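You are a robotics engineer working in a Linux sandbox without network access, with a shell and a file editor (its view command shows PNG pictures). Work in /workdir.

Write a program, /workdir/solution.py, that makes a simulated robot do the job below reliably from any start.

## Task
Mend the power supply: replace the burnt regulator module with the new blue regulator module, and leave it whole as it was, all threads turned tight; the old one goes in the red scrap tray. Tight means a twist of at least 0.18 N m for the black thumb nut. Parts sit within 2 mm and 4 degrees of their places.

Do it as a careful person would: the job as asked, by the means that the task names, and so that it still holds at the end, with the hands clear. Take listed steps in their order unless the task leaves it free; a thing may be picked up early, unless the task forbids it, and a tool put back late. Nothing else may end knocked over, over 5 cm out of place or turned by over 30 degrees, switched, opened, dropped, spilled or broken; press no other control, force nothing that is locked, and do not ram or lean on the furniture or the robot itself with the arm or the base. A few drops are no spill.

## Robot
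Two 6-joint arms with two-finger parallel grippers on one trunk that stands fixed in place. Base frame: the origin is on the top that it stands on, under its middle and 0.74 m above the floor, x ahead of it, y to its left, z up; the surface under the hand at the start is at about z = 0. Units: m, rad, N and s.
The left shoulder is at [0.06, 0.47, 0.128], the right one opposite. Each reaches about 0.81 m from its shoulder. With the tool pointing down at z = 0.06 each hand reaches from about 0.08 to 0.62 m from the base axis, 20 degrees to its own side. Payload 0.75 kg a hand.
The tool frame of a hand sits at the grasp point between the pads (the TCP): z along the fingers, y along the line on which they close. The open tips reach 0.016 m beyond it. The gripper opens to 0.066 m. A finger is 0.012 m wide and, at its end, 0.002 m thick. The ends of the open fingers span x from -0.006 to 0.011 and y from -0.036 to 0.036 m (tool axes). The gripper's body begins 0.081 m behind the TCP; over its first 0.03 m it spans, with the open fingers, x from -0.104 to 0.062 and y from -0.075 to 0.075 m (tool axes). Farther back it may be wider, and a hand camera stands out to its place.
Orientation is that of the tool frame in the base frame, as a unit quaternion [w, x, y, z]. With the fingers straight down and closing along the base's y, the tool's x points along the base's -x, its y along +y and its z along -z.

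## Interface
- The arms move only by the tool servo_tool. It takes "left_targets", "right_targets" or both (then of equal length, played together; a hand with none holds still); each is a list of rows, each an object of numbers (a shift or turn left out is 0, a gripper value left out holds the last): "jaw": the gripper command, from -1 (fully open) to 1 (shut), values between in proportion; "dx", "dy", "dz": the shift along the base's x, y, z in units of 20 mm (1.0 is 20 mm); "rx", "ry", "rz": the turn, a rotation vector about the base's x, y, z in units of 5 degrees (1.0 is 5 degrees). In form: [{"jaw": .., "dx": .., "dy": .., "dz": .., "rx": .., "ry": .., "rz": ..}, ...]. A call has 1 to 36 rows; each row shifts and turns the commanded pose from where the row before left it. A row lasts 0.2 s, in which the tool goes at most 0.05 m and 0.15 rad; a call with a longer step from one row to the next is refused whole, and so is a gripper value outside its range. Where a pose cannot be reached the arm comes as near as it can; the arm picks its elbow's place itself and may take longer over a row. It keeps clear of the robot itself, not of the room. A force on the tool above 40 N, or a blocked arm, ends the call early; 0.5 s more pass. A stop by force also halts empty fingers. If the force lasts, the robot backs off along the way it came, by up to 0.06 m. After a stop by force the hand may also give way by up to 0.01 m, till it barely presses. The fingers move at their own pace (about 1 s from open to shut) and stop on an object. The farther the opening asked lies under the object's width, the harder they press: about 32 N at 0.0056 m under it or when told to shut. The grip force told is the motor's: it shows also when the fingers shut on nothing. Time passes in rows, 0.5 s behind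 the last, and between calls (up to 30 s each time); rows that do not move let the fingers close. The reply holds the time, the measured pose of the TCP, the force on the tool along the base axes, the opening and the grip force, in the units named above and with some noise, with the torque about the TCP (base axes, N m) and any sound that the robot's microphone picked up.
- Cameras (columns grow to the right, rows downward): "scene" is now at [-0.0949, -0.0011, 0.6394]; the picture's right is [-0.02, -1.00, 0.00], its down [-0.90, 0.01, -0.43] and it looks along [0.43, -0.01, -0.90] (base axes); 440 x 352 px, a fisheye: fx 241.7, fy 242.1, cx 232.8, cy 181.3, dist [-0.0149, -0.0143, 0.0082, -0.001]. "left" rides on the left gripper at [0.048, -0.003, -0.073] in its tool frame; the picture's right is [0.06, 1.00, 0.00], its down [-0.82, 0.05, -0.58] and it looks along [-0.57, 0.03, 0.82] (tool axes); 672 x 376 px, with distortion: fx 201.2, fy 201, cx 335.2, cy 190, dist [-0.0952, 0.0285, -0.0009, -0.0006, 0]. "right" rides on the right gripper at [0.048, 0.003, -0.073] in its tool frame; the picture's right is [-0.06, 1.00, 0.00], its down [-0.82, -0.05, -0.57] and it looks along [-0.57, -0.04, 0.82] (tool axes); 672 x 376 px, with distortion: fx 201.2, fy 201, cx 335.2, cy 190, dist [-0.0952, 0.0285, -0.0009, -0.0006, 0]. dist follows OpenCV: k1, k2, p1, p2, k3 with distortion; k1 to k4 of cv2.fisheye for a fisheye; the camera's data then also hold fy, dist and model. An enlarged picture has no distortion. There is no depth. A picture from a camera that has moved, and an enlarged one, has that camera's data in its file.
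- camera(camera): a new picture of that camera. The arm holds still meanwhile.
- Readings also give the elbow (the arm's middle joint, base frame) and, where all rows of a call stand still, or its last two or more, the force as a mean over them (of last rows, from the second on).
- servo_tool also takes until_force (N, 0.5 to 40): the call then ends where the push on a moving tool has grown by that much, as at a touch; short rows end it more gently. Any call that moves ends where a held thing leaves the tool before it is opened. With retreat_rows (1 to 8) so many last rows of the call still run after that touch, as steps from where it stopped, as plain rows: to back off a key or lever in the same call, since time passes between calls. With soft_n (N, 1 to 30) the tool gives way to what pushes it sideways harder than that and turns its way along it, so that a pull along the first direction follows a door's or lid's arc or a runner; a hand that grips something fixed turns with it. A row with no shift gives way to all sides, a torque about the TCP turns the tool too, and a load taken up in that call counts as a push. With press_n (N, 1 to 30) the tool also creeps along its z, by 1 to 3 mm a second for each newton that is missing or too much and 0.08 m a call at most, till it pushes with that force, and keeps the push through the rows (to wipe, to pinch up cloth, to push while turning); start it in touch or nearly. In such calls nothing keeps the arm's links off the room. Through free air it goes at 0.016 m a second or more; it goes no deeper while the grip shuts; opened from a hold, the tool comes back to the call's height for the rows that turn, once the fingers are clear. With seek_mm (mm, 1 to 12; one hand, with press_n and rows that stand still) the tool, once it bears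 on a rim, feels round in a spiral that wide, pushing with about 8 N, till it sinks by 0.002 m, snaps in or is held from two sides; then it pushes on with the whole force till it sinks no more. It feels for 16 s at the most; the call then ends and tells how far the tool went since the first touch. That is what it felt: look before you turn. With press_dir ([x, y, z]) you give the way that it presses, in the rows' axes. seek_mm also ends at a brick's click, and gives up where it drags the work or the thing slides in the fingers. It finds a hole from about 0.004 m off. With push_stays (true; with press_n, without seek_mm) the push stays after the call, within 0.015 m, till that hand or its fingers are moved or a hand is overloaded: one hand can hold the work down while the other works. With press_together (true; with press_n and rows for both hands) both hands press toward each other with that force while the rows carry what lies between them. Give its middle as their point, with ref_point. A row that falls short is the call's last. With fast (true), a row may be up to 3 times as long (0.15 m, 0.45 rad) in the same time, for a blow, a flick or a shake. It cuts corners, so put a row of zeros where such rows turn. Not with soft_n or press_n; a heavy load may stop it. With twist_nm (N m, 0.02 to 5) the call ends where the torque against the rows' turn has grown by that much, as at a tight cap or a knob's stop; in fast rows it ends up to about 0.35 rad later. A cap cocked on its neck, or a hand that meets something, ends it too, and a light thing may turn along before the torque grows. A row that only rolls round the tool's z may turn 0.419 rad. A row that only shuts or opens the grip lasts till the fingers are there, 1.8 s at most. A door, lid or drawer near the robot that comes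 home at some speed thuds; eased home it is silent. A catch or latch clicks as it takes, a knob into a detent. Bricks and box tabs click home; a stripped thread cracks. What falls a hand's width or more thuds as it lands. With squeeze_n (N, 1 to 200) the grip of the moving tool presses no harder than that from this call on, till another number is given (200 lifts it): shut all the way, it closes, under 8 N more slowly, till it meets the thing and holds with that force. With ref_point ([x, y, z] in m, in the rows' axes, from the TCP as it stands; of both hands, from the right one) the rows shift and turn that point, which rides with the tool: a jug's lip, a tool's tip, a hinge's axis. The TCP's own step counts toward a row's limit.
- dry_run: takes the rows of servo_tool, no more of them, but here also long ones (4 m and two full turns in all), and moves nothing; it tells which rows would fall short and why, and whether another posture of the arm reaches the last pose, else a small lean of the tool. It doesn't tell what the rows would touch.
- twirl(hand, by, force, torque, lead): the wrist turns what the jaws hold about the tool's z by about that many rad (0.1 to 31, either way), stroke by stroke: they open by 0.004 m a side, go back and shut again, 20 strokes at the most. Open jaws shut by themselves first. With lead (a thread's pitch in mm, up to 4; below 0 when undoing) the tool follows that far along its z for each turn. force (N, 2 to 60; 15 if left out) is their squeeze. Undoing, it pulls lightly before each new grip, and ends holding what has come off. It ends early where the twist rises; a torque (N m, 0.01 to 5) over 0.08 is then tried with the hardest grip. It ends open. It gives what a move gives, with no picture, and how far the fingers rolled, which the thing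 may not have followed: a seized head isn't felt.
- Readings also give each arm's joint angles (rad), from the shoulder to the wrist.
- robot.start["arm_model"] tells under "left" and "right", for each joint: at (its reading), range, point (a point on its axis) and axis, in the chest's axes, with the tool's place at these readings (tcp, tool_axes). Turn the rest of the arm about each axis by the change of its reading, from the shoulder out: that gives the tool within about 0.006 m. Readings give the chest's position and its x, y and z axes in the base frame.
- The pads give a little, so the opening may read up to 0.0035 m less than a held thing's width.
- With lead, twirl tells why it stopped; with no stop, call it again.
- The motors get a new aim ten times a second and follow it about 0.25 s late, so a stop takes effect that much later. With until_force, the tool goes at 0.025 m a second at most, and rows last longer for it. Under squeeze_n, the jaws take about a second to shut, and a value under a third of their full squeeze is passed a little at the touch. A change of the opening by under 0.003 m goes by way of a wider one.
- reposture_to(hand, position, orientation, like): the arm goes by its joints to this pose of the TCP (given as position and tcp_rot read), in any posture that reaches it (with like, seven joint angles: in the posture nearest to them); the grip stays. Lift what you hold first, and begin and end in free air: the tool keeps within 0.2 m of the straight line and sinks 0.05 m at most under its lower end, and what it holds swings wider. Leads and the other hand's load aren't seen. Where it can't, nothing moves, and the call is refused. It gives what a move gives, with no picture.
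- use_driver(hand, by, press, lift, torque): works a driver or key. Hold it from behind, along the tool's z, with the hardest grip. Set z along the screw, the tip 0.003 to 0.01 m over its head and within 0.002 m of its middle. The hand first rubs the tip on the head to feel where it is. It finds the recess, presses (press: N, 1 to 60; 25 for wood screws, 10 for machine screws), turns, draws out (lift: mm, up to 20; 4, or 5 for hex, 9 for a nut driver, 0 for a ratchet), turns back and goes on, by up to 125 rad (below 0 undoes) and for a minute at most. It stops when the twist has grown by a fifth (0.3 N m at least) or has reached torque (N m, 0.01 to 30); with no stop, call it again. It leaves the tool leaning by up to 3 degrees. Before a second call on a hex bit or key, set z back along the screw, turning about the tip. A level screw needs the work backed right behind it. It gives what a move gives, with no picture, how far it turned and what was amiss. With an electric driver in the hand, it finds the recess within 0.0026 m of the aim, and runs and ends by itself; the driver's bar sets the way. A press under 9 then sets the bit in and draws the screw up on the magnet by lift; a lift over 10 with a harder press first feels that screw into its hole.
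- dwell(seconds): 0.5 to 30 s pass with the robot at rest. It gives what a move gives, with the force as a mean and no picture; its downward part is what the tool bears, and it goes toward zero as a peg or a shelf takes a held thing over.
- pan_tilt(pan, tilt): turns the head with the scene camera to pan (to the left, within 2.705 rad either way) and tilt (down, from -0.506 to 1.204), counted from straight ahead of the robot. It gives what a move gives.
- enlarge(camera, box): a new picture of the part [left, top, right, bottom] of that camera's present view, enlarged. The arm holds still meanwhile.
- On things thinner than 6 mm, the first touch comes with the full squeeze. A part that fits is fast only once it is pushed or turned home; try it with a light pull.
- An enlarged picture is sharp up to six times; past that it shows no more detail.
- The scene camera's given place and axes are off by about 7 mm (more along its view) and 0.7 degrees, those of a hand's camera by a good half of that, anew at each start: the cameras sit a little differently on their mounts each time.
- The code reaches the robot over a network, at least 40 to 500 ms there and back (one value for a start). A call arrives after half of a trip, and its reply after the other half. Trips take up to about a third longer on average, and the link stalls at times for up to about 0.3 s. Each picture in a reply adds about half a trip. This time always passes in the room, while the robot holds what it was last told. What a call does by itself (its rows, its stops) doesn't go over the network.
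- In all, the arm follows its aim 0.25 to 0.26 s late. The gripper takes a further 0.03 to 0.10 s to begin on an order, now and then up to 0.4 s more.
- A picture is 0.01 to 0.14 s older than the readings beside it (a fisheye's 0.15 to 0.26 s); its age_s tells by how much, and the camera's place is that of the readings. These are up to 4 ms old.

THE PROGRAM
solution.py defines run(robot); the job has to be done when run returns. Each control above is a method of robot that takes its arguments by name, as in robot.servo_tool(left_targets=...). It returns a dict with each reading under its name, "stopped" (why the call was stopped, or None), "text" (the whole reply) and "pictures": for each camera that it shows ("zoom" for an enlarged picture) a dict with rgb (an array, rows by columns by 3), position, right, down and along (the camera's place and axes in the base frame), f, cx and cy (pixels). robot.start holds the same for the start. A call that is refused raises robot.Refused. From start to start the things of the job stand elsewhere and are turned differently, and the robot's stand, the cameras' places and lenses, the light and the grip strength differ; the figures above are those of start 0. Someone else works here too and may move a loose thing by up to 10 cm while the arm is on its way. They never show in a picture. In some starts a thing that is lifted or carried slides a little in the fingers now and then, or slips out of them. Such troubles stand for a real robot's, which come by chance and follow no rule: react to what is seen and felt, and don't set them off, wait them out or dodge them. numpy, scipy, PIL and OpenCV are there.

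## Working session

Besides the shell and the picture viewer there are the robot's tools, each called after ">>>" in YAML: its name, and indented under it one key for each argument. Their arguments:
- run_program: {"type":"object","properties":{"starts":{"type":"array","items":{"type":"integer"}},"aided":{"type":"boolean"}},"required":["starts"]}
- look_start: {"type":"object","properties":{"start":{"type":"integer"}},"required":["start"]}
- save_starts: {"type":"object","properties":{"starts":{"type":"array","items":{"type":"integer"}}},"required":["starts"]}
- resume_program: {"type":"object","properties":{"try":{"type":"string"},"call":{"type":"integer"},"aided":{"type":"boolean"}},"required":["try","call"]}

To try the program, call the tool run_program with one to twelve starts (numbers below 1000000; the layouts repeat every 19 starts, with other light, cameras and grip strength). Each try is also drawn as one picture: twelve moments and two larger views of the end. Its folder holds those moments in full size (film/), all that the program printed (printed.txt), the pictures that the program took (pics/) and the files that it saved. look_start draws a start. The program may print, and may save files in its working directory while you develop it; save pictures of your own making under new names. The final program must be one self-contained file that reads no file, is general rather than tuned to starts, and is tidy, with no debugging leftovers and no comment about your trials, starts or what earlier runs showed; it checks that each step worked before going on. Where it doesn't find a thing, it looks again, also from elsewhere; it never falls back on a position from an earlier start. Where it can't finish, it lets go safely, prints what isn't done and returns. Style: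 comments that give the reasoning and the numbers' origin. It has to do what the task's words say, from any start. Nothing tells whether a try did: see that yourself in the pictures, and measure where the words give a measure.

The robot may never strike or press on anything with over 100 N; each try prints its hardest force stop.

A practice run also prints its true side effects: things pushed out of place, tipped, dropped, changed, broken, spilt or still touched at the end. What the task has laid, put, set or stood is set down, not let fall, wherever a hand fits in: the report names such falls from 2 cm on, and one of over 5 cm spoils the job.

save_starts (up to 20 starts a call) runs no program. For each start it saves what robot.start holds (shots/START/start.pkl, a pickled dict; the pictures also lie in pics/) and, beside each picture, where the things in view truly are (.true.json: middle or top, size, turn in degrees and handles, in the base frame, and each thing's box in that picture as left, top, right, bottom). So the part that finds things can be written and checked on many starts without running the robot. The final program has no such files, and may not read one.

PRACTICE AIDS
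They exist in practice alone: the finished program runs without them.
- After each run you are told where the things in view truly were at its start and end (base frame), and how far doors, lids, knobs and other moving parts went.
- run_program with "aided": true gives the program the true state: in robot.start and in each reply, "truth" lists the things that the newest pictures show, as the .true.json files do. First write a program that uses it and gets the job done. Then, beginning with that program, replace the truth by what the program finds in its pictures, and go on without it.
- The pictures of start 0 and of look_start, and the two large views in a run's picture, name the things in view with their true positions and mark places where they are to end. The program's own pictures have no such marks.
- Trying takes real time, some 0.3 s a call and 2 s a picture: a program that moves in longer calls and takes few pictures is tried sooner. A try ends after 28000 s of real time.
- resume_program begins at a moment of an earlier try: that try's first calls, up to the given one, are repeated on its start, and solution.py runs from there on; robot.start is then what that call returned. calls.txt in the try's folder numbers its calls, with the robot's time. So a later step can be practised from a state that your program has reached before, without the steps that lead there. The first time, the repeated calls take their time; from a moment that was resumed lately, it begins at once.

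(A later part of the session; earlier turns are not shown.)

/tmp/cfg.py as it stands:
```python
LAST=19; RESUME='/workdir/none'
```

View /workdir/v/m.png

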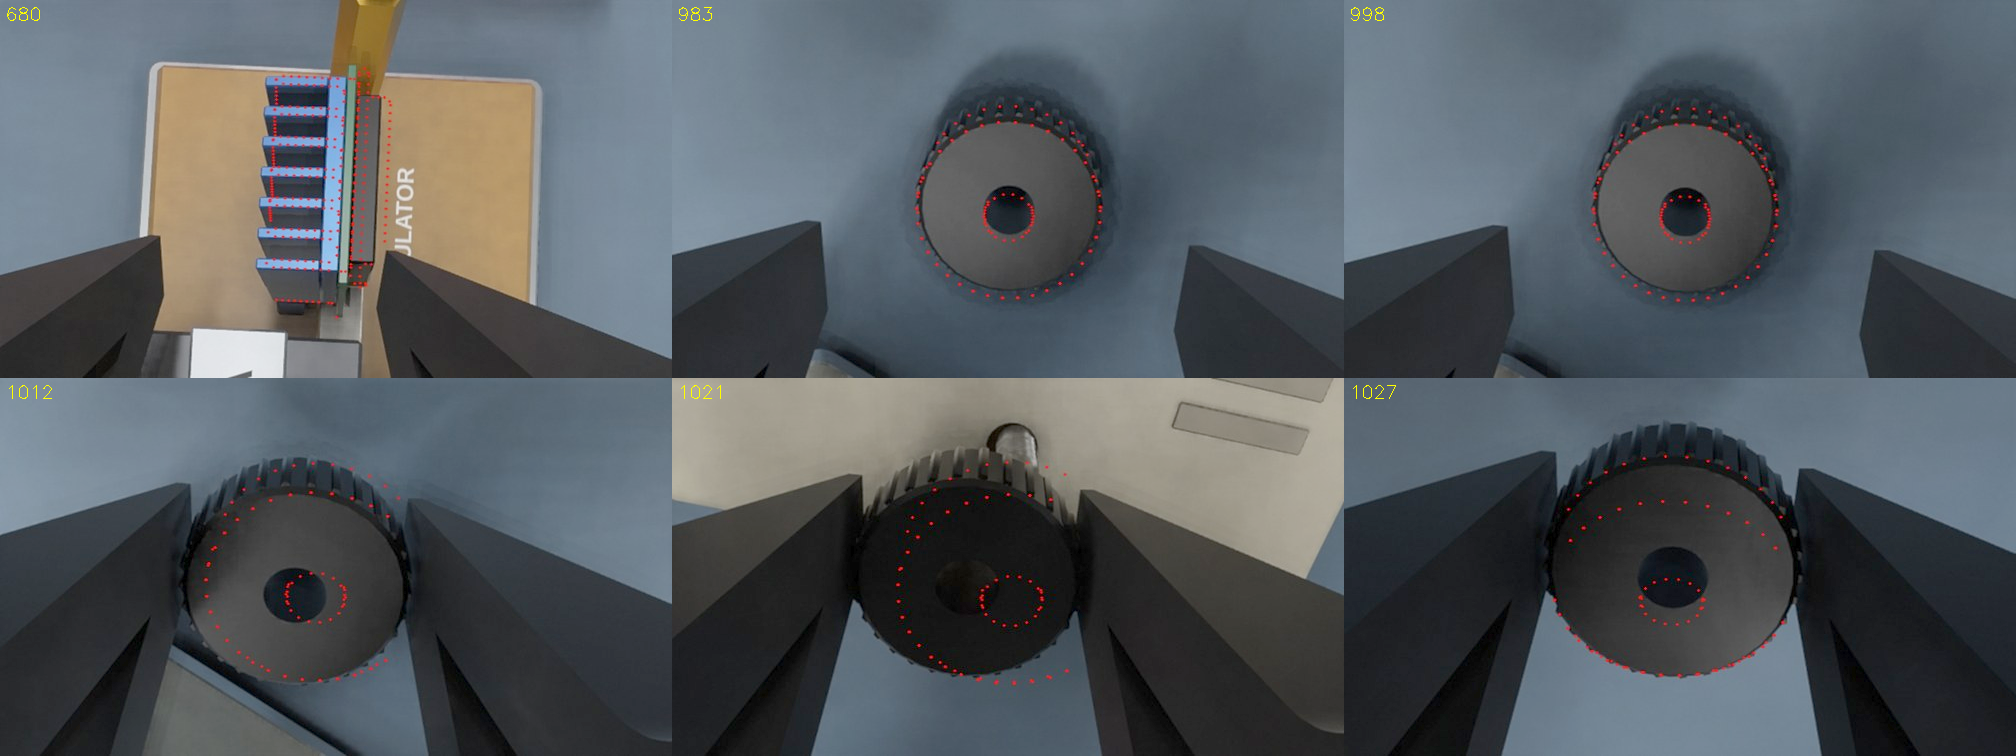

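```bash
cd /workdir && ls && wc -l src/*.py && cat mk.sh build.sh && cat src/g_job.py
```

```text
F
L
M
R.py
S
build.sh
data
dev.py
layouts.py
mk.sh
mont.py
pics
plot.py
runs
shots
solution.py
src
src_053
start0
t1.py
t10.py
t11.py
t12.py
t13.py
t14.py
t15.py
t16.py
t17.py
t18.py
t19.py
t2.py
t20.py
t21.py
t22.py
t23.py
t24.py
t25.py
t26.py
t27.py
t28.py
t29.py
t3.py
t30.py
t31.py
t32.py
t33.py
t34.py
t35.py
t36.py
t37.py
t38.py
t39.py
t4.py
t40.py
t41.py
t42.py
t43.py
t44.py
t5.py
t6.py
t7.py
t8.py
t9.py
v
   128 src/a_geometry.py
   272 src/b_vision.py
   255 src/c_parts.py
   298 src/d_arm.py
    19 src/e1.py
    23 src/e2.py
    11 src/e3.py
   124 src/e_bench.py
   478 src/f_hand.py
   725 src/g_job.py
    81 src/x_base.py
    52 src/x_cal.py
    29 src/x_dbg.py
    19 src/x_drop.py
    23 src/x_e10.py
    18 src/x_e11.py
     9 src/x_e12.py
    17 src/x_e13.py
    20 src/x_e20.py
    14 src/x_e21.py
    11 src/x_e22.py
    35 src/x_e23.py
    12 src/x_e30.py
    16 src/x_e31.py
    39 src/x_e4.py
    23 src/x_e40.py
    23 src/x_e41.py
    18 src/x_e5.py
    12 src/x_e50.py
    29 src/x_e6.py
    23 src/x_e7.py
    36 src/x_e8.py
    53 src/x_e9.py
    75 src/x_fit.py
    57 src/x_run.py
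    14 src/x_view.py
  3091 total
#!/bin/bash
# mk.sh LAST [resume state file] [extra files]: debug build
cd /workdir; L=$1; R=$2; shift; shift
echo "LAST=$L; RESUME='/workdir/$R'" > /tmp/cfg.py
./build.sh src/x_dbg.py src/x_run.py /tmp/cfg.py "$@"
#!/bin/bash
cd /workdir; cat src/[a-w]_*.py "$@" > solution.py; python3 -c "import ast;ast.parse(open('solution.py').read())"


# ---------------------------------------------------------------- the job

def grips_round(point, closing, zero, angles, width):
    """Grips along one line, pointing at angles (degrees) round it, with the camera on either side."""
    closing = np.array(closing, float)
    return [Grip(point, side * closing, turn(closing * angle * DEG) @ zero, width) for angle in angles for side in (1, -1)]


ALL_ROUND = np.arange(-180, 180, 7.5)
MODULE_GRIPS = (grips_round((-2, 0, 23), (0, 0, 1), (0, 1, 0), ALL_ROUND, 46)  # from the tab's end to the top
                + grips_round((0, 10.5, 30.5), (0, 0, 1), (0, -1, 0), np.arange(-55, 56, 5), 31)  # the heat sink alone
                + grips_round((0, 0, 30), (1, 0, 0), (0, 1, 0), ALL_ROUND, 38)  # across the board
                + grips_round((0, 10.5, 30.5), (1, 0, 0), (0, -1, 0), np.arange(-45, 46, 15), 34)  # across the fins
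                + grips_round((0, 5.1, 36), (0, 1, 0), (0, 0, -1), ALL_ROUND, 20.4))  # from the chip to the fins
# Between the transformer and the stud there is room only for fingers on the chip and the fins.
PULL_GRIPS = grips_round((0, 5.1, 35), (0, 1, 0), (0, 0, -1), (0, -15), 20.4)
# A module that lies on its side can be taken so at a slant, which the socket allows too.
# At 37 degrees the camera clears the mat by about 13 mm.
PLUG_GRIP = Grip((0, 5.1, 37), (0, -1, 0), (np.sin(37 * DEG), 0, -np.cos(37 * DEG)), 20.4)
COVER_GRIPS = grips_round((0, 0, 87), (0, 1, 0), (0, 0, -1), (0, -15, 15, -30, 30, -45, 45), 14.4)
HANDLE_END_GRIPS = grips_round((0, 0, 92), (1, 0, 0), (0, 0, -1), (0, -25, 25, -45, 45, -65, 65, -85, 85), 44)
TRANSFORMER_GRIPS = grips_round((-23, 26, 44), (1, 0, 0), (0, 0, -1), (0,), 46.5)
# The nut lies on the tool's axis, the fingertips 4 mm above its underside.
NUT_GRIP = Grip((0, 0, 10.5), (0, 1, 0), (0, 0, -1), 24.4, 25, PAD * (0, 0, 1))
# Off the mat it is taken a little farther onto the pads, or it may tip over their edge.
CARRY_GRIP = Grip((0, 0, 10.5), (0, 1, 0), (0, 0, -1), 24.4, 25, PAD * (0.35, 0, 1))
# To take a twist it must lie on the middle of the pads, or they roll off it.
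WRENCH_GRIP = Grip((0, 0, 10.5), (0, 1, 0), (0, 0, -1), 24.4)
PLUG_HAND = hand_points(PLUG_GRIP.opening)
# Room round a part that is laid aside, and for the steps to come: ample, enough, and the last resort.
COVER_MARGINS, NUT_MARGINS, LATER_MARGINS = (0.022, 0.012, 0.007), (0.035, 0.022, 0.015), (0.025, 0.012, 0)
STROKE = 2.85  # the last joint turns 3.05 rad either way
THREAD = 6 * MM  # how far a nut rises till it is free: about seven strokes
TIGHT = 0.3  # N m: well over the 0.18 asked for, and well under the 0.5 at which the fingers slip


def steep(grips, pose):
    """Those grips that come from 33 degrees above the bench or more (20 well above it), the steepest first."""
    slopes, heights = np.reshape([(pose @ grip.pose)[2, 2:] for grip in grips], (-1, 2)).T
    limits = -np.sin(np.where(heights > 0.05, 20, 33) * DEG)
    return [grips[k] for k in np.argsort(np.round(slopes, 2), kind="stable") if slopes[k] < limits[k]]


def stands_clear(space, points, margin):
    """Whether a thing's points have a margin (m) of bare mat round them."""
    return space.room(points).min() > margin and points[:, 1].max() < HAND_LIMIT - 0.01


class Job(Worker):

    def __init__(self, robot):
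        self.chassis = Thing("the chassis", CHASSIS)
        self.cover = Thing("the cover", COVER, symmetry=2, after_a_fall=((0, 1, 0), (0, -1, 0)))
        self.tray = Thing("the scrap tray", TRAY, symmetry=2)
        self.new = Thing("the new module", NEW_MODULE, MODULE_DOWNS)
        self.old = Thing("the burnt module", OLD_MODULE, MODULE_DOWNS)
        self.nuts = [Thing("a thumb nut", NUT, symmetry=30) for _ in STUDS]
        super().__init__(robot, [self.chassis, self.cover, self.tray, self.new, self.old, *self.nuts])
        self.chassis.mount = self.cover.mount = np.eye(4)
        self.old.mount = SEAT
        for nut, stud in zip(self.nuts, STUDS):
            nut.mount = stud @ shift(z=COVER_TOP)
        self.home = self.seen = None  # where the supply is to end, and where it was last seen
        self.berths = []  # the poses on the mat that would do for the cover
        self.failed_grips = []  # tried in vain on a loose part, as it lies now
        self.strokes = dict.fromkeys(self.nuts, 0)  # how often each nut has been turned back

    @property
    def supply(self):
        """The part by which the supply is recognised."""
        return self.chassis if self.cover.mount is None else self.cover

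    def record(self, thing, pose):
        """A jump of the supply is someone else's doing, so it is not to be undone."""
        super().record(thing, pose)
        if thing.mount is not None:
            now = self.chassis.pose
            if self.home is None or norm(gap(self.seen, now)[:2]) > 0.025:
                self.home = now if self.home is None else now @ inverse(self.seen) @ self.home
            self.seen = now

    # ---- getting ready

    def prepare(self):
        """The supply and the new module lie on the left, so the right arm is put aside."""
        right = Arm(self.robot, "right")
        right.anchor()
        right.follow(right.swing(right.posture(standing(0.28, -0.42, 0, 0.27) @ DOWN)))
        self.arm.anchor()
        supply = self.calibrate()
        self.survey()
        # Till the cover is off, the socket is taken to be at the far end.
        self.cover.front = supply[:3, 3] - self.shoulder
        self.record(self.cover, supply)
        self.locate(self.tray)
        self.locate(self.new)
        self.fixtures = self.bench.heights.copy()

    def spot_supply(self):
        """The supply's pose as the head sees it, with the hand out of its view."""
        self.swing_to(standing(0.32, 0.4, 0, 0.27) @ DOWN)
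        for pan, tilt in ((0.35, 1.1), (0.5, 1.0)):
            self.arm.note(self.robot.pan_tilt(pan=pan, tilt=tilt))
            self.arm.play([STILL] * 2)
            self.head = self.head_view()
            for _, guess in self.cover.guesses(self.head, np.array([0.28, 0.14, 0.04]), 0.22, 5):
                fit = TOP_VENTS.find(self.head_view(place(guess, rectangle(-0.1, 0.1, -0.08, 0.08, COVER_TOP))), guess)
                if fit:
                    return standing(*fit.pose[:2, 3], heading(fit.pose))
        raise Trouble("the power supply cannot be found")

    def calibrate(self):
        """Find the errors of the arm's readings by looking at the cover's vents from many sides."""
        arm, supply = self.arm, self.spot_supply()
        arm.sightings, fingers = [], False
        for yaw, roll, lean in ((0, 0, -0.2), (0, 0.4, -0.2), (0, -0.4, -0.2), (0, 0, -0.6), (1.3, 0, -0.1), (-1.3, 0, -0.1),
                                (2.4, 0, -0.4), (0, 0, 0.15)):
            above = standing(*supply[:2, 3], self.outward(supply[:3, 3]), COVER_TOP)
            if not self.swing_to(above @ spin(roll, lean) @ spin(z=yaw) @ DOWN @ shift(0.005, 0, -0.1)):
                continue
            if not fingers:
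                fingers = arm.sight_fingers()
                arm.calibrate()
            view = arm.look(place(supply, TOP_VENTS.outlines[:, :3]), 0.03 if len(arm.sightings) < 3 else 0.01)
            fit = TOP_VENTS.find(view, supply)
            log('cal', fingers, fit and (fit.matched, fit.expected, mmdeg(gap(supply, fit.pose))))  #D
            if fit:
                arm.sight(fit, "supply")
                supply = arm.calibrate()["supply"]
        log('zero', arm.zero / DEG, 'mount', six(inverse(arm.told_mount) @ arm.mount), np.abs(arm.misfit).max())  #D
        if not fingers or len(arm.sightings) < 6 or np.abs(arm.misfit).max() > 7:
            raise Trouble("the hand's camera could not be calibrated")
        return supply

    # ---- putting the supply where the hand can work on it

    def workable(self, space, pose):
        """Whether the hand can get at both nuts and at the socket of a supply that stands at a pose."""
        tools = [self.upright(place(pose @ stud, (0, 0, 0.13)), roll) for stud in STUDS for roll in (-2.5, -1, 1, 2.5)]
        return (all(self.room_for(space, tool, NUT_GRIP.opening, 0) > 0.02 for tool in tools) and
                all(self.room_for(space, pose @ spin(z=off) @ SEAT @ PLUG_GRIP.pose, PLUG_GRIP.opening) > 0.011
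                    for off in (-4 * DEG, 4 * DEG)))

    def can_slide(self, space, end):
        """Whether the supply meets nothing on its way to a pose."""
        rooms = [space.room(place(between(self.chassis.pose, end, part), hull(CHASSIS))).min() for part in np.linspace(0, 1, 9)]
        return min(rooms) >= min(0.012, rooms[0])

    def align_supply(self):
        """Draw the supply nearer or turn it, as little as will do."""
        for _ in range(4):
            self.locate(self.supply)
            space, start = self.space(*self.with_parts(self.chassis)), self.chassis.pose
            if self.workable(space, start):
                if self.cover.mount is not None:
                    space = self.space(self.new)
                    self.berths = list(self.places(self.cover, self.handle_grip(), COVER_MARGINS[1], space))
                return
            moves = itertools.product(np.arange(0, 0.13, 0.015), (0, -0.8, 0.8), np.arange(-180, 180, 6) * DEG)
            for distance, way, angle in sorted(moves, key=lambda move: move[0] + 0.1 * abs(move[2]) + MM * abs(move[1])):
                step = turn((0, 0, self.outward(start[:3, 3]) + way)) @ (-distance, 0, 0)
                # The supply slides only roughly to its aim, so that lies a little farther on.
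                aim = shift(*step + 5 * MM * unit(step)) @ start @ spin(z=angle + 4 * DEG * np.sign(angle))
                if (self.workable(space, shift(*step) @ start @ spin(z=angle)) and self.workable(space, aim)
                        and self.can_slide(space, aim)):
                    self.slide_supply(aim)
                    break
            else:
                break
        raise Trouble("the supply cannot be brought within the hand's reach")

    def slide_supply(self, end):
        """Slide the supply on the mat, by its handle or, when it is open, by its transformer."""
        supply, start = self.supply, self.chassis.pose
        space = self.space(*self.with_parts(supply))
        grips = COVER_GRIPS[:2] if supply is self.cover else TRANSFORMER_GRIPS
        for part, grip in itertools.product((1, 0.5, 0.25), self.nearest_first(grips, start)):
            poses = [between(start, end, part * k / 4) for k in range(5)]
            if all(self.room_for(space, pose @ grip.pose, grip.opening) > 0.01 for pose in poses):
                break
        else:
            raise Trouble("the supply cannot be taken hold of")
        log('slide', mmdeg(gap(start, end)), part)  #D
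        self.reach_for(supply, grip)
        self.grasp(supply, grip)
        lead = np.zeros(6)  # how far the soft arm must be ahead of the supply to move it
        for _ in range(12):
            self.regard()
            left = gap(supply.pose, poses[-1])
            log('sliding', mmdeg(left), mmdeg(lead), self.arm.force, self.arm.opening)  #D
            if norm(left[:2]) < 4 * MM and abs(left[5]) < 3 * DEG:
                break
            step = 0.8 * left / max(1, norm(left[:2]) / 0.015, abs(left[5]) / (12 * DEG))
            tool = self.arm.pose
            aim = shift(*lead[:2] + step[:2], 4 * MM) @ frame(tool[:3, 3], turn((0, 0, step[5])) @ tool[:3, :3])
            aim[2, 3] = (start @ grip.pose)[2, 3] + 4 * MM  # a light pull upwards eases the friction
            self.move(aim, 0.003, free=False)
            lead = np.clip(gap(self.arm.pose, aim), -0.015, 0.015)
        reached = standing(*supply.pose[:2, 3], heading(supply.pose))
        self.move(reached @ grip.pose, 0.003, free=False)
        self.seen = reached
        self.let_go(reached)

    def restore_supply(self):
        """Put the supply back where it stood, unless it is nearly there."""
        for _ in range(4):
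            self.locate(self.cover)
            now = self.chassis.pose
            home = self.home if self.home[:3, 0] @ now[:3, 0] > 0 else self.home @ spin(z=np.pi)
            left = gap(now, home)
            log('from home', mmdeg(left))  #D
            if norm(left[:2]) < 0.02 and abs(left[5]) < 15 * DEG:
                return
            if not self.can_slide(self.space(*self.with_parts(self.cover)), home):
                break
            self.slide_supply(home)
        if norm(left[:2]) > 0.045 or abs(left[5]) > 27 * DEG:
            raise Trouble("the supply does not go back to its place")

    def nearest_first(self, grips, pose):
        """Steep grips first, and of these the one that turns the wrist the least."""
        out = turn((0, 0, self.outward(pose[:3, 3])))[:, 0]
        return sorted(grips, key=lambda grip: round((pose @ grip.pose)[2, 2], 2) + 0.004 * (pose @ grip.pose)[:3, 0] @ out)

    # ---- turning loose parts over

    def roomy(self, space, grips, pose, need=0.011):
        """Those grips that have room on a part at a pose."""
        return (grip for grip in steep(grips, pose) if self.room_for(space, pose @ grip.pose, grip.opening) > need)

    def next_move(self, thing, grips, ends, space):
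        """The grip and the end of the first of the fewest moves, three at the most, that bring a part to one of some poses."""
        spots, points = self.spots(space, 0.06, thing.pose[:3, 3])[:48:6], hull(thing.solid)
< truncated lines 346-517 >
...t fit:
            raise Trouble("a thumb nut is not where it was")
        nut.pose, nut.mount[2, 3] = self.spun(fit.pose, roll), (inverse(self.cover.pose) @ fit.pose)[2, 3]
        log('nut', nut.mount[2, 3] / MM - 73, mmdeg(gap(nut.pose @ grip.pose, arm.pose)))  #D
        # The soft arm wanders by 2 mm as it rolls, which does no harm.
        if norm(gap(nut.pose @ grip.pose, arm.pose)[:3]) > 2.5 * MM:
            arm.trim(nut.pose @ grip.pose, (0, 0, 0), 1.5 * MM, 1)
            log('    trimmed', mmdeg(gap(nut.pose @ grip.pose, arm.pose)))  #D
        return nut.mount[2, 3] - COVER_TOP

    def comes_off(self, force):
        """Pull the held part straight up with no more than a force (N), and tell whether it comes free."""
        arm, start = self.arm, self.arm.pose
        for _ in range(24):
            self.check(arm.steer(start, STEP))
            rise = gap(start, arm.pose)[2]
            log('pull', mmdeg(gap(start, arm.pose)), arm.force, arm.load)  #D
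            if rise > 0.012 and arm.load > -4.5:
                return True
            if rise > 0.016 or arm.load < -force:  # the supply is coming along
                break
        self.move(start, 0.003, free=False)
        return False

    def undo_nut(self, nut):
        arm = self.arm
        if nut.mount is not None:
            roll = self.reach_for_nut(nut, WRENCH_GRIP)
            self.grasp(nut, WRENCH_GRIP)
            self.check(arm.roll_to(roll - 0.8, 0.1))
            for _ in range(14):
                rise = self.regrip_nut(nut, STROKE)
                self.grasp(nut, NUT_GRIP)
                self.check(arm.roll_to(-STROKE))
                self.strokes[nut] += 1
                # A nut that is free must not be turned on or let go: it would topple off the stud.
                # One that is not would lift the supply's end at about 8 N.
                if (self.strokes[nut] >= 7 or rise > THREAD - 2 * MM) and self.comes_off(6.5):
                    break
            else:
                raise Trouble("a thumb nut does not come off its stud")
            self.lift(0.015)
        self.settle(nut, [NUT_GRIP])

    def handle_grip(self):
        cover = self.cover
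        grip = self.best_grip(cover, self.nearest_first(COVER_GRIPS, cover.pose), space=self.space(*self.with_parts(cover)))
        if not grip:
            raise Trouble("the cover's handle is out of reach")
        return grip

    def lift_cover(self):
        cover, chassis = self.cover, self.chassis
        if cover.mount is not None:
            self.locate(cover)
            self.take(cover, self.handle_grip(), 0.03)
            self.move(shift(z=0.07) @ self.arm.pose)
        self.settle(cover, COVER_GRIPS + HANDLE_END_GRIPS)
        # The cover looks alike from both ends; only the open chassis tells which end has the socket.
        front = chassis.front
        self.locate(chassis)
        if chassis.front @ front < 0:
            cover.pose, cover.front = cover.pose @ spin(z=np.pi), -cover.front

    # ---- changing the modules

    def scrap_old_module(self):
        old = self.old
        if not self.held:
            self.locate(self.tray)
            if old.mount is not None:
                self.locate(self.chassis)
                grip = self.best_grip(old, self.nearest_first(PULL_GRIPS, old.pose), space=self.space(old, self.chassis))
            elif self.scrapped():
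                return
            else:
                self.locate(old)
                grip = self.best_grip(old, steep(MODULE_GRIPS, old.pose))
                if not grip:
                    self.bench.slope_from(old)
                    grip = self.best_grip(old, steep(MODULE_GRIPS, old.pose))
            if not grip:
                raise Trouble("the burnt module is out of reach")
            self.reach_for(old, grip, self.chassis if old.mount is not None else old)
            self.grasp(old, grip)
            if old.mount is not None and not self.comes_off(14):  # the socket holds with about 8 N
                raise Trouble("the burnt module sticks in its socket")
            self.lift(0.035)
        else:
            self.locate(self.tray)
        self.regard()
        pose = self.resting_pose([self.tray.pose @ shift(z=TRAY_FLOOR)])
        self.travel(shift(z=0.04) @ self.tool_for(pose))
        before = self.tray.pose
        self.confirm(self.tray, 0.01)
        self.set_down(self.tray.pose @ inverse(before) @ pose)
        old.pose = None  # it settles as it likes
        if not self.scrapped():
            raise Trouble("the burnt module does not lie in the tray")

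    def scrapped(self):
        """Whether something as dark and as large as the burnt module lies within the red tray."""
        self.locate(self.tray)
        view = self.look_at(self.tray, self.tray.pose)
        flat = tone(view.flatten(self.tray.pose @ shift(z=0.02), (0.045, 0.037), MM))
        redness = flat[..., 0] - flat[..., 1]
        other = cv2.morphologyEx((redness < 0.4 * np.percentile(redness, 75)).astype(np.uint8), cv2.MORPH_OPEN, np.ones((7, 7), np.uint8))
        log('in tray', other.sum(), np.percentile(redness, [5, 25, 75]))  #D
        return 400 < other.sum() < 3000  # square millimetres; the module's faces have 700 to 1750

    def plug_new_module(self):
        new, arm, chassis = self.new, self.arm, self.chassis
        if self.held:
            self.locate(chassis)
        elif new.mount is not None:
            self.locate(chassis)
            self.reach_for(new, PLUG_GRIP, chassis)
            self.grasp(new, PLUG_GRIP)
            self.lift(0.03)
        else:
            self.align_supply()
            self.turn_new_module()
            self.take(new, PLUG_GRIP)
        self.regard()
        for height in (0.035, 0.015):
            (self.travel if height > 0.02 else self.move)(self.tool_for(chassis.pose @ shift(z=height) @ SEAT))
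            self.regard()
            self.confirm(chassis, margin=0)

        def push(goal):
            """The socket's rim stands 7 mm above the seat. Its contacts yield at 12 N and then snap."""
            if self.lower(goal, 15) < 5 * MM and not arm.snapped:
                self.lower(goal, 24)
            return arm.snapped

        self.insert(chassis.pose @ SEAT, 7 * MM, push)
        self.move(shift(z=-3 * MM) @ arm.pose, 0.003, free=False)  # ease the push before the fingers open
        new.mount = SEAT
        self.let_go(chassis.pose @ SEAT)
        self.confirm(chassis, 0.01, 0)
        view = self.look_at(new, new.pose)
        fit = best_of(self.measure(new, view, shift(z=up) @ new.pose, (3 * MM, 3 * MM, 5 * MM, DEG, DEG, DEG)) for up in (0, 5 * MM))
        log('seated', fit and six(inverse(new.pose) @ fit.pose))  #D
        if not fit or gap(new.pose, fit.pose)[2] > 2.5 * MM:
            raise Trouble("the new module is not home in its socket")

    # ---- closing the supply

    def put_cover_on(self):
        cover, chassis = self.cover, self.chassis
        if cover.mount is None:
            self.settle(cover, COVER_GRIPS + HANDLE_END_GRIPS)
            self.locate(chassis)
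            space = self.space(cover, *self.with_parts(chassis))
            grip = self.best_grip(cover, [
                grip for grip in self.nearest_first(COVER_GRIPS, chassis.pose)
                if min(self.room_for(space, shift(z=up) @ chassis.pose @ grip.pose, grip.opening, 0) for up in (0, 0.09)) > 0.01
            ], space=space)
            if not grip:
                raise Trouble("the cover's handle is out of reach")
            self.take(cover, grip, 0.04)
            self.regard()
            self.travel(shift(z=0.09) @ self.tool_for(chassis.pose))
            self.regard()
            # The cover hides what lies below it, so it feels its way down.
            if self.lower(shift(z=0.04) @ self.tool_for(chassis.pose)) > 0:
                raise Trouble("something is in the cover's way")
            # On the studs' tips it would stand 14 mm high, on one of them 7 mm.
            self.insert(chassis.pose, 0.0135, lambda goal: self.lower(goal) < 3.5 * MM)
            cover.mount = np.eye(4)
            self.let_go(chassis.pose)
        self.locate(cover)
        log('cover on', six(cover.pose))  #D
        if abs(cover.pose[2, 3]) > 3.5 * MM or cover.pose[2, 2] < np.cos(2.5 * DEG):
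            cover.mount = None
            raise Trouble("the cover does not sit on the chassis")

    def sight_stud(self, hole):
        """Where a stud truly stands: the cover's hole leaves it 1.2 mm of play, more than the nut's does."""
        self.arm.play([STILL])
        view = self.arm.look(place(hole, STUD_TIP[:, :3]), 0.01)
        fits = [Fit([view], hole @ shift(x, y), lambda *_: STUD_TIP, np.array([1, 0.5, 0.3]) * MM, (3 * MM, 3 * MM) + (1e-5,) * 4)
                for x, y in itertools.product((0, -1.2 * MM, 1.2 * MM), repeat=2)]
        best = max(fits, key=lambda fit: fit.share)
        log('stud', best.share, six(inverse(hole) @ best.pose))  #D
        sketch(view, self.cover, best.pose, [], STUD_TIP)  #D
        return best.pose if best.share > 0.7 else hole

    def start_nut(self, nut, stud):
        """Put a nut over its stud and give it a first turn."""
        cover = self.cover
        if self.held:
            self.locate(cover)
        else:
            self.settle(nut, [NUT_GRIP])
            space = self.space(nut)
            nut.pose = max((self.spun(nut.pose, roll) for roll in (0, -0.8, 0.8, -1.6, 1.6)),
                           key=lambda pose: min(self.room_for(space, pose @ NUT_GRIP.pose, NUT_GRIP.opening), 0.0085))
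            self.take(nut, CARRY_GRIP)
        self.regard()

        def seat(stud):
            return self.spun(stud @ shift(z=COVER_TOP + THREAD - MM), 0.15 - STROKE)

        tool = self.tool_for(seat(cover.pose @ stud))
        self.travel(shift(z=0.045) @ tool @ shift(-self.cover_behind(tool)))
        self.confirm(cover)
        self.move(shift(z=0.07) @ self.tool_for(seat(cover.pose @ stud)))  # from here the stud shows past the nut
        seated = seat(self.sight_stud(cover.pose @ stud))
        # On the stud's tip it would stand 5 mm higher.
        self.insert(seated, 6 * MM, lambda goal: self.lower(goal) < 3 * MM)
        nut.pose = seated
        nut.mount = inverse(cover.pose) @ nut.pose
        self.arm.roll_to(STROKE, 0.16, twist_nm=0.1)

    def fasten_nut(self, nut, stud):
        if nut.mount is None:
            self.start_nut(nut, stud)
        else:
            self.reach_for_nut(nut, NUT_GRIP)
        for _ in range(14):
            rise = self.regrip_nut(nut, -STROKE)
            self.grasp(nut, NUT_GRIP)
            # A stop by twist swings the wrist back a little, so it only tells that the nut is down.
            if self.arm.roll_to(STROKE, 0.16, twist_nm=0.1) and rise < THREAD / 2 and self.tighten(nut):
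                self.locate(self.cover)
                return
        self.let_go(nut.pose)
        self.undo_nut(nut)
        raise Trouble("a thumb nut does not run down its stud")

    def tighten(self, nut):
        """Turn a nut in small steps till the twist, less the wrist's own friction, is enough."""
        arm = self.arm

        def step():
            arm.play(arm.roll_rows(0.05) + [STILL] * 2)
            log('twist', arm.twist, arm.opening)  #D
            return arm.twist

        self.regrip_nut(nut, -0.8, WRENCH_GRIP)
        friction = np.median([step() for _ in range(5)])
        self.grasp(nut, WRENCH_GRIP)
        # The twist grows by 0.04 N m a step, so two readings in a row rule out noise.
        twists = [step()]
        while len(twists) < 30:
            twists.append(step())
            if np.mean(twists[-2:]) - friction > TIGHT - 0.02:
                print(f"a thumb nut is tightened to {twists[-1] - friction:.2f} N m")
                self.held = None
                arm.jaws(WRENCH_GRIP.opening)
                self.move(shift(z=BACK) @ arm.pose, 0.006)
                return True
        return False

    # ---- the order of work, and what to do when a step fails

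    def steps(self):
        (far, near), (far_stud, near_stud) = self.nuts, STUDS
        return [("get ready", self.prepare),
                ("bring the supply within reach", self.align_supply),
                ("turn the new module on its side", self.turn_new_module),
                ("undo the first nut", lambda: self.undo_nut(far)),
                ("undo the second nut", lambda: self.undo_nut(near)),
                ("lift the cover off", self.lift_cover),
                ("put the burnt module in the scrap tray", self.scrap_old_module),
                ("plug the new module in", self.plug_new_module),
                ("put the cover on", self.put_cover_on),
                ("fasten the first nut", lambda: self.fasten_nut(far, far_stud)),
                ("fasten the second nut", lambda: self.fasten_nut(near, near_stud)),
                ("put the supply back in its place", self.restore_supply),
                ("take the hand clear", lambda: self.travel(self.middle))]

    def recover(self, keep_hold):
        """Get the hand free after a trouble. A loose part may stay in it for another try."""
        arm, thing = self.arm, self.held
        if not arm.anchored:
            arm.anchor()
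        if thing and thing.mount is not None:
            pose = frame(self.chassis.pose[:3, 3], turn((0, 0, heading(self.chassis.pose)))) @ thing.mount
            self.move(shift(z=min(0, self.tool_for(pose)[2, 3] - arm.pose[2, 3])) @ arm.pose, 0.003, free=False)
            self.let_go(pose)
        elif thing and not keep_hold:
            self.lay_aside()

    def give_up(self):
        """Let go of what is still held, on whatever lies below it, and take the hand clear."""
        if self.held:
            while self.lower(shift(z=-0.04) @ self.arm.pose) < -7 * MM:
                pass
            self.let_go(self.arm.pose @ self.in_hand)
        self.travel(self.middle)

    def perform(self, step):
        """Do a step, trying it up to six times; returns whether it was done."""
        for attempt in range(7):
            try:
                if attempt:
                    self.recover(keep_hold=attempt % 2 == 1)
                if attempt < 6:
                    step()
                    return True
            except (Trouble, self.robot.Refused) as trouble:
                print(f"trouble: {trouble}")
                log('TROUBLE', trouble, traceback.format_exc().count('File'), [l.strip()[-30:] for l in traceback.format_exc().split('\n') if 'File' in l][1:])  #D
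                if not isinstance(trouble, Trouble):
                    self.arm.forget_command()
        return False


def run(robot):
    job = Job(robot)
    steps = job.steps()
    for done, (_, step) in enumerate(steps):
        if not job.perform(step):
            job.perform(job.give_up)
            print("Not done: " + "; ".join(name for name, _ in steps[done:-1]))
            return
    print("The power supply is mended.")
```

```bash
cd /workdir && sed -n 205,385p src/g_job.py
```

```text
    def restore_supply(self):
        """Put the supply back where it stood, unless it is nearly there."""
        for _ in range(4):
            self.locate(self.cover)
            now = self.chassis.pose
            home = self.home if self.home[:3, 0] @ now[:3, 0] > 0 else self.home @ spin(z=np.pi)
            left = gap(now, home)
            log('from home', mmdeg(left))  #D
            if norm(left[:2]) < 0.02 and abs(left[5]) < 15 * DEG:
                return
            if not self.can_slide(self.space(*self.with_parts(self.cover)), home):
                break
            self.slide_supply(home)
        if norm(left[:2]) > 0.045 or abs(left[5]) > 27 * DEG:
            raise Trouble("the supply does not go back to its place")

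    def nearest_first(self, grips, pose):
        """Steep grips first, and of these the one that turns the wrist the least."""
        out = turn((0, 0, self.outward(pose[:3, 3])))[:, 0]
        return sorted(grips, key=lambda grip: round((pose @ grip.pose)[2, 2], 2) + 0.004 * (pose @ grip.pose)[:3, 0] @ out)

    # ---- turning loose parts over

    def roomy(self, space, grips, pose, need=0.011):
        """Those grips that have room on a part at a pose."""
        return (grip for grip in steep(grips, pose) if self.room_for(space, pose @ grip.pose, grip.opening) > need)

    def next_move(self, thing, grips, ends, space):
        """The grip and the end of the first of the fewest moves, three at the most, that bring a part to one of some poses."""
        spots, points = self.spots(space, 0.06, thing.pose[:3, 3])[:48:6], hull(thing.solid)
        stages = [standing(*spot[:2], self.outward(spot) + yaw) @ rest
                  for spot, rest, yaw in itertools.product(spots, thing.rests[:3], np.arange(8) * np.pi / 4)]
        stages = [stage for stage in stages if stands_clear(space, place(stage, points), 0.012)]
        choices = list(filter(None, (list(self.roomy(space, grips, thing.pose, need)) for need in (0.011, 0.007, 0.005))))
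        for _ in range(3):
            for now, need in zip(choices, (0.011, 0.007)):
                for end in ends:
                    both = list(self.roomy(space, now, end, need))
                    if both:
                        return min(both, key=lambda grip: max((thing.pose @ grip.pose)[2, 2], (end @ grip.pose)[2, 2])), end
            onward = []
            for end in ends:
                onward += list(self.roomy(space, [grip for grip in grips if grip not in onward], end))
            ends = [stage for stage in stages if any(self.roomy(space, onward, stage))]
        return None

    def arrange(self, thing, grips, ready, goals):
        """Move a loose part till ready(space) holds; goals(space) gives lists of poses that would do, the best first."""
        for _ in range(6):
            if self.held:
                self.lay_aside()
            self.locate(thing)
            space, untried = self.space(thing), [grip for grip in grips if grip not in self.failed_grips]
            if ready(space):
                return
            move = next(filter(None, (self.next_move(thing, untried, ends, space) for ends in goals(space))), None)
            if not move:
                self.failed_grips = []
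                self.bench.slope_from(thing)
                raise Trouble(f"there is no room to turn {thing.name}")
            grip, end = move
            log('move', grips.index(grip), grip.width, (thing.pose @ grip.pose)[:3, 2], (end @ grip.pose)[:3, 2], end[:3, 3])  #D
            self.failed_grips.append(grip)
            self.take(thing, grip)
            self.failed_grips = []
            self.set_down(end)
        raise Trouble(f"{thing.name} does not stay as it is laid")

    def side_poses(self, space):
        """Poses on its side from which the new module can be taken for plugging in, the best first."""
        module, tried = self.new, []
        rest = module.rests[MODULE_DOWNS.index(ON_SIDE)]
        pointing = np.arctan2(*(rest @ PLUG_GRIP.pose)[1::-1, 2])
        for spot in self.spots(space, 0.05, module.pose[:3, 3]):
            if all(norm(spot - other) > 0.03 for other in tried):
                tried.append(spot)
                # Pointing straight away from the shoulder, the slanted hand would stretch its wrist out.
                for off in np.array([45, 30, 60, 75, -45, -30, -60, -75, -90]) * DEG:
                    pose = standing(*spot[:2], self.outward(spot) + off - pointing) @ rest
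                    if all(self.room_for(space, pose @ spin(x=slip) @ PLUG_GRIP.pose, PLUG_GRIP.opening) > 0.01
                           for slip in (-4 * DEG, 4 * DEG)):
                        yield pose

    def turn_new_module(self):
        """Lay the new module on its side; where it lies cramped, it is first moved into the open."""
        module = self.new

        def goals(space):
            poses = list(self.side_poses(space))
            return ([pose for pose in poses if self.leaves_room(module, pose, margin)] for margin in LATER_MARGINS)

        self.arrange(module, MODULE_GRIPS, lambda space: module.lies(ON_SIDE) and self.best_grip(module, [PLUG_GRIP], space=space),
                     goals)

    def settle(self, thing, grips):
        """Get the cover or a nut to lie upright on the mat and out of the way, as it may not after a fall."""

        def ready(space):
            upright = abs(thing.pose[2, 3] - thing.rests[0][2, 3]) < 4 * MM and thing.pose[2, 2] > np.cos(4 * DEG)
            return upright and (not thing.fallen or self.leaves_room(thing, thing.pose, LATER_MARGINS[1])
                                and space.room(place(thing.pose, hull(thing.solid))).min() > 0)

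        self.arrange(thing, grips, ready,
                     lambda space: (list(itertools.islice(poses, 40)) for poses in self.poses_aside(thing, grips[0], space)))

    # ---- laying parts aside

    def leaves_room(self, thing, pose, margin):
        """Whether a part at a pose leaves a margin (m) for plugging the new module in and for laying the cover aside."""
        if self.new.mount is not None:
            return True
        loose = {part: part.pose for part in (self.new, *self.nuts) if part.mount is None and part.pose is not None}
        loose[thing] = pose
        modules = [self.chassis.pose @ SEAT] + [loose[part] for part in loose if part is self.new]
        hands = np.vstack([place(module @ PLUG_GRIP.pose @ shift(z=-back), PLUG_HAND) for module in modules for back in (0, BACK)])
        taken = np.vstack([hands] + [place(at, part.solid.corners) for part, at in loose.items()])
        if thing is not self.new and distance_to(thing.solid, place(inverse(pose), hands)) < margin:
            return False
        return (thing is self.cover or self.cover.mount is None or not self.berths
                or any(distance_to(COVER, place(inverse(berth), taken)) >= margin for berth in self.berths))

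    def places(self, thing, grip, margin, space):
        """Upright poses on the mat for a part, with a margin (m) of bare mat round it, the best first."""
        points = hull(thing.solid)
        for spot in self.spots(space, points[:, 1].max() + margin, thing.pose[:3, 3]):
            for yaw in np.array([0, 30, -30, 60, -60, 90, -90]) * DEG:
                like = self.spun(frame(spot), 0) if thing in self.nuts else thing.pose
                pose = standing(*spot[:2], heading(like) + yaw) @ thing.rests[0]
                if (stands_clear(space, place(pose, points), margin)
                        and self.room_for(space, pose @ grip.pose, grip.opening) > 0.0075
                        and self.room_for(space, shift(z=0.1) @ pose @ grip.pose, grip.opening, 0) > 0.018):
                    yield pose

    def poses_aside(self, thing, grip, space):
        """Series of poses for the cover or a nut, each less choosy than the one before."""
        for margin, later in zip(COVER_MARGINS if thing is self.cover else NUT_MARGINS, LATER_MARGINS):
            yield (pose for pose in self.places(thing, grip, margin, space) if self.leaves_room(thing, pose, later))

    def resting_pose(self, floors):
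        """The best way to put the held module down on one of some floors: as low as the hand's slant allows."""
        module, space, found = self.held, self.space(), []
        along, closing = (inverse(self.in_hand)[:3, k] for k in (2, 1))
        for floor, lean, yaw in itertools.product(floors, (0, 25, -25, 45, -45), np.arange(8) * np.pi / 4):
            pose = floor @ spin(z=yaw) @ module.resting(turn(closing * lean * DEG) @ along)
            tool = self.tool_for(pose)
            room = self.room_for(space, tool, self.grip.opening)
            if room > 0.004:
                strain = norm(self.arm.posture(tool) - self.arm.posture(self.middle))
                height = place(pose, module.solid.middle)[2] + 0.1 * abs(lean) * MM * (abs(along[2]) < 0.9)
                found.append((min(room, 0.011) - 0.0005 * strain - 0.5 * height + 0.00005 * abs(lean), pose))
        if not found:
            raise Trouble(f"there is no room to put {module.name} down")
        return max(found, key=lambda pair: pair[0])[1]

    def lay_aside(self):
        """Set what the hand holds down on the mat."""
        thing = self.held
        self.regard()
        if thing in (self.new, self.old):
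            poses = [self.resting_pose([frame(spot) for spot in self.spots(self.space(), 0.06, thing.pose[:3, 3])[:20:5]])]
        else:
            poses = (pose for series in self.poses_aside(thing, self.grip, self.space())
                     for pose in itertools.islice(series, 0, 60, 5))
        for pose in poses:
            if self.route(shift(z=0.025) @ self.tool_for(pose)):
                return self.set_down(pose)
        raise Trouble(f"there is no room to lay {thing.name} aside")

    # ---- opening the supply

    def spun(self, pose, roll):
        """A nut's pose, taken to be turned so that gripping it puts the last joint at an angle."""
        return standing(*pose[:2, 3], heading(self.upright(pose[:3, 3], roll) @ inverse(NUT_GRIP.pose)), pose[2, 3])

    def cover_behind(self, tool):
        """How far the cover's middle lies behind the tool's axis, where the fingers would hide its vents."""
        return max(0.0, 0.01 - place(inverse(tool), self.cover.pose[:3, 3])[0])

    def reach_for_nut(self, nut, grip):
        """Bring the open fingers round a nut on its stud; returns the last joint's angle."""
```

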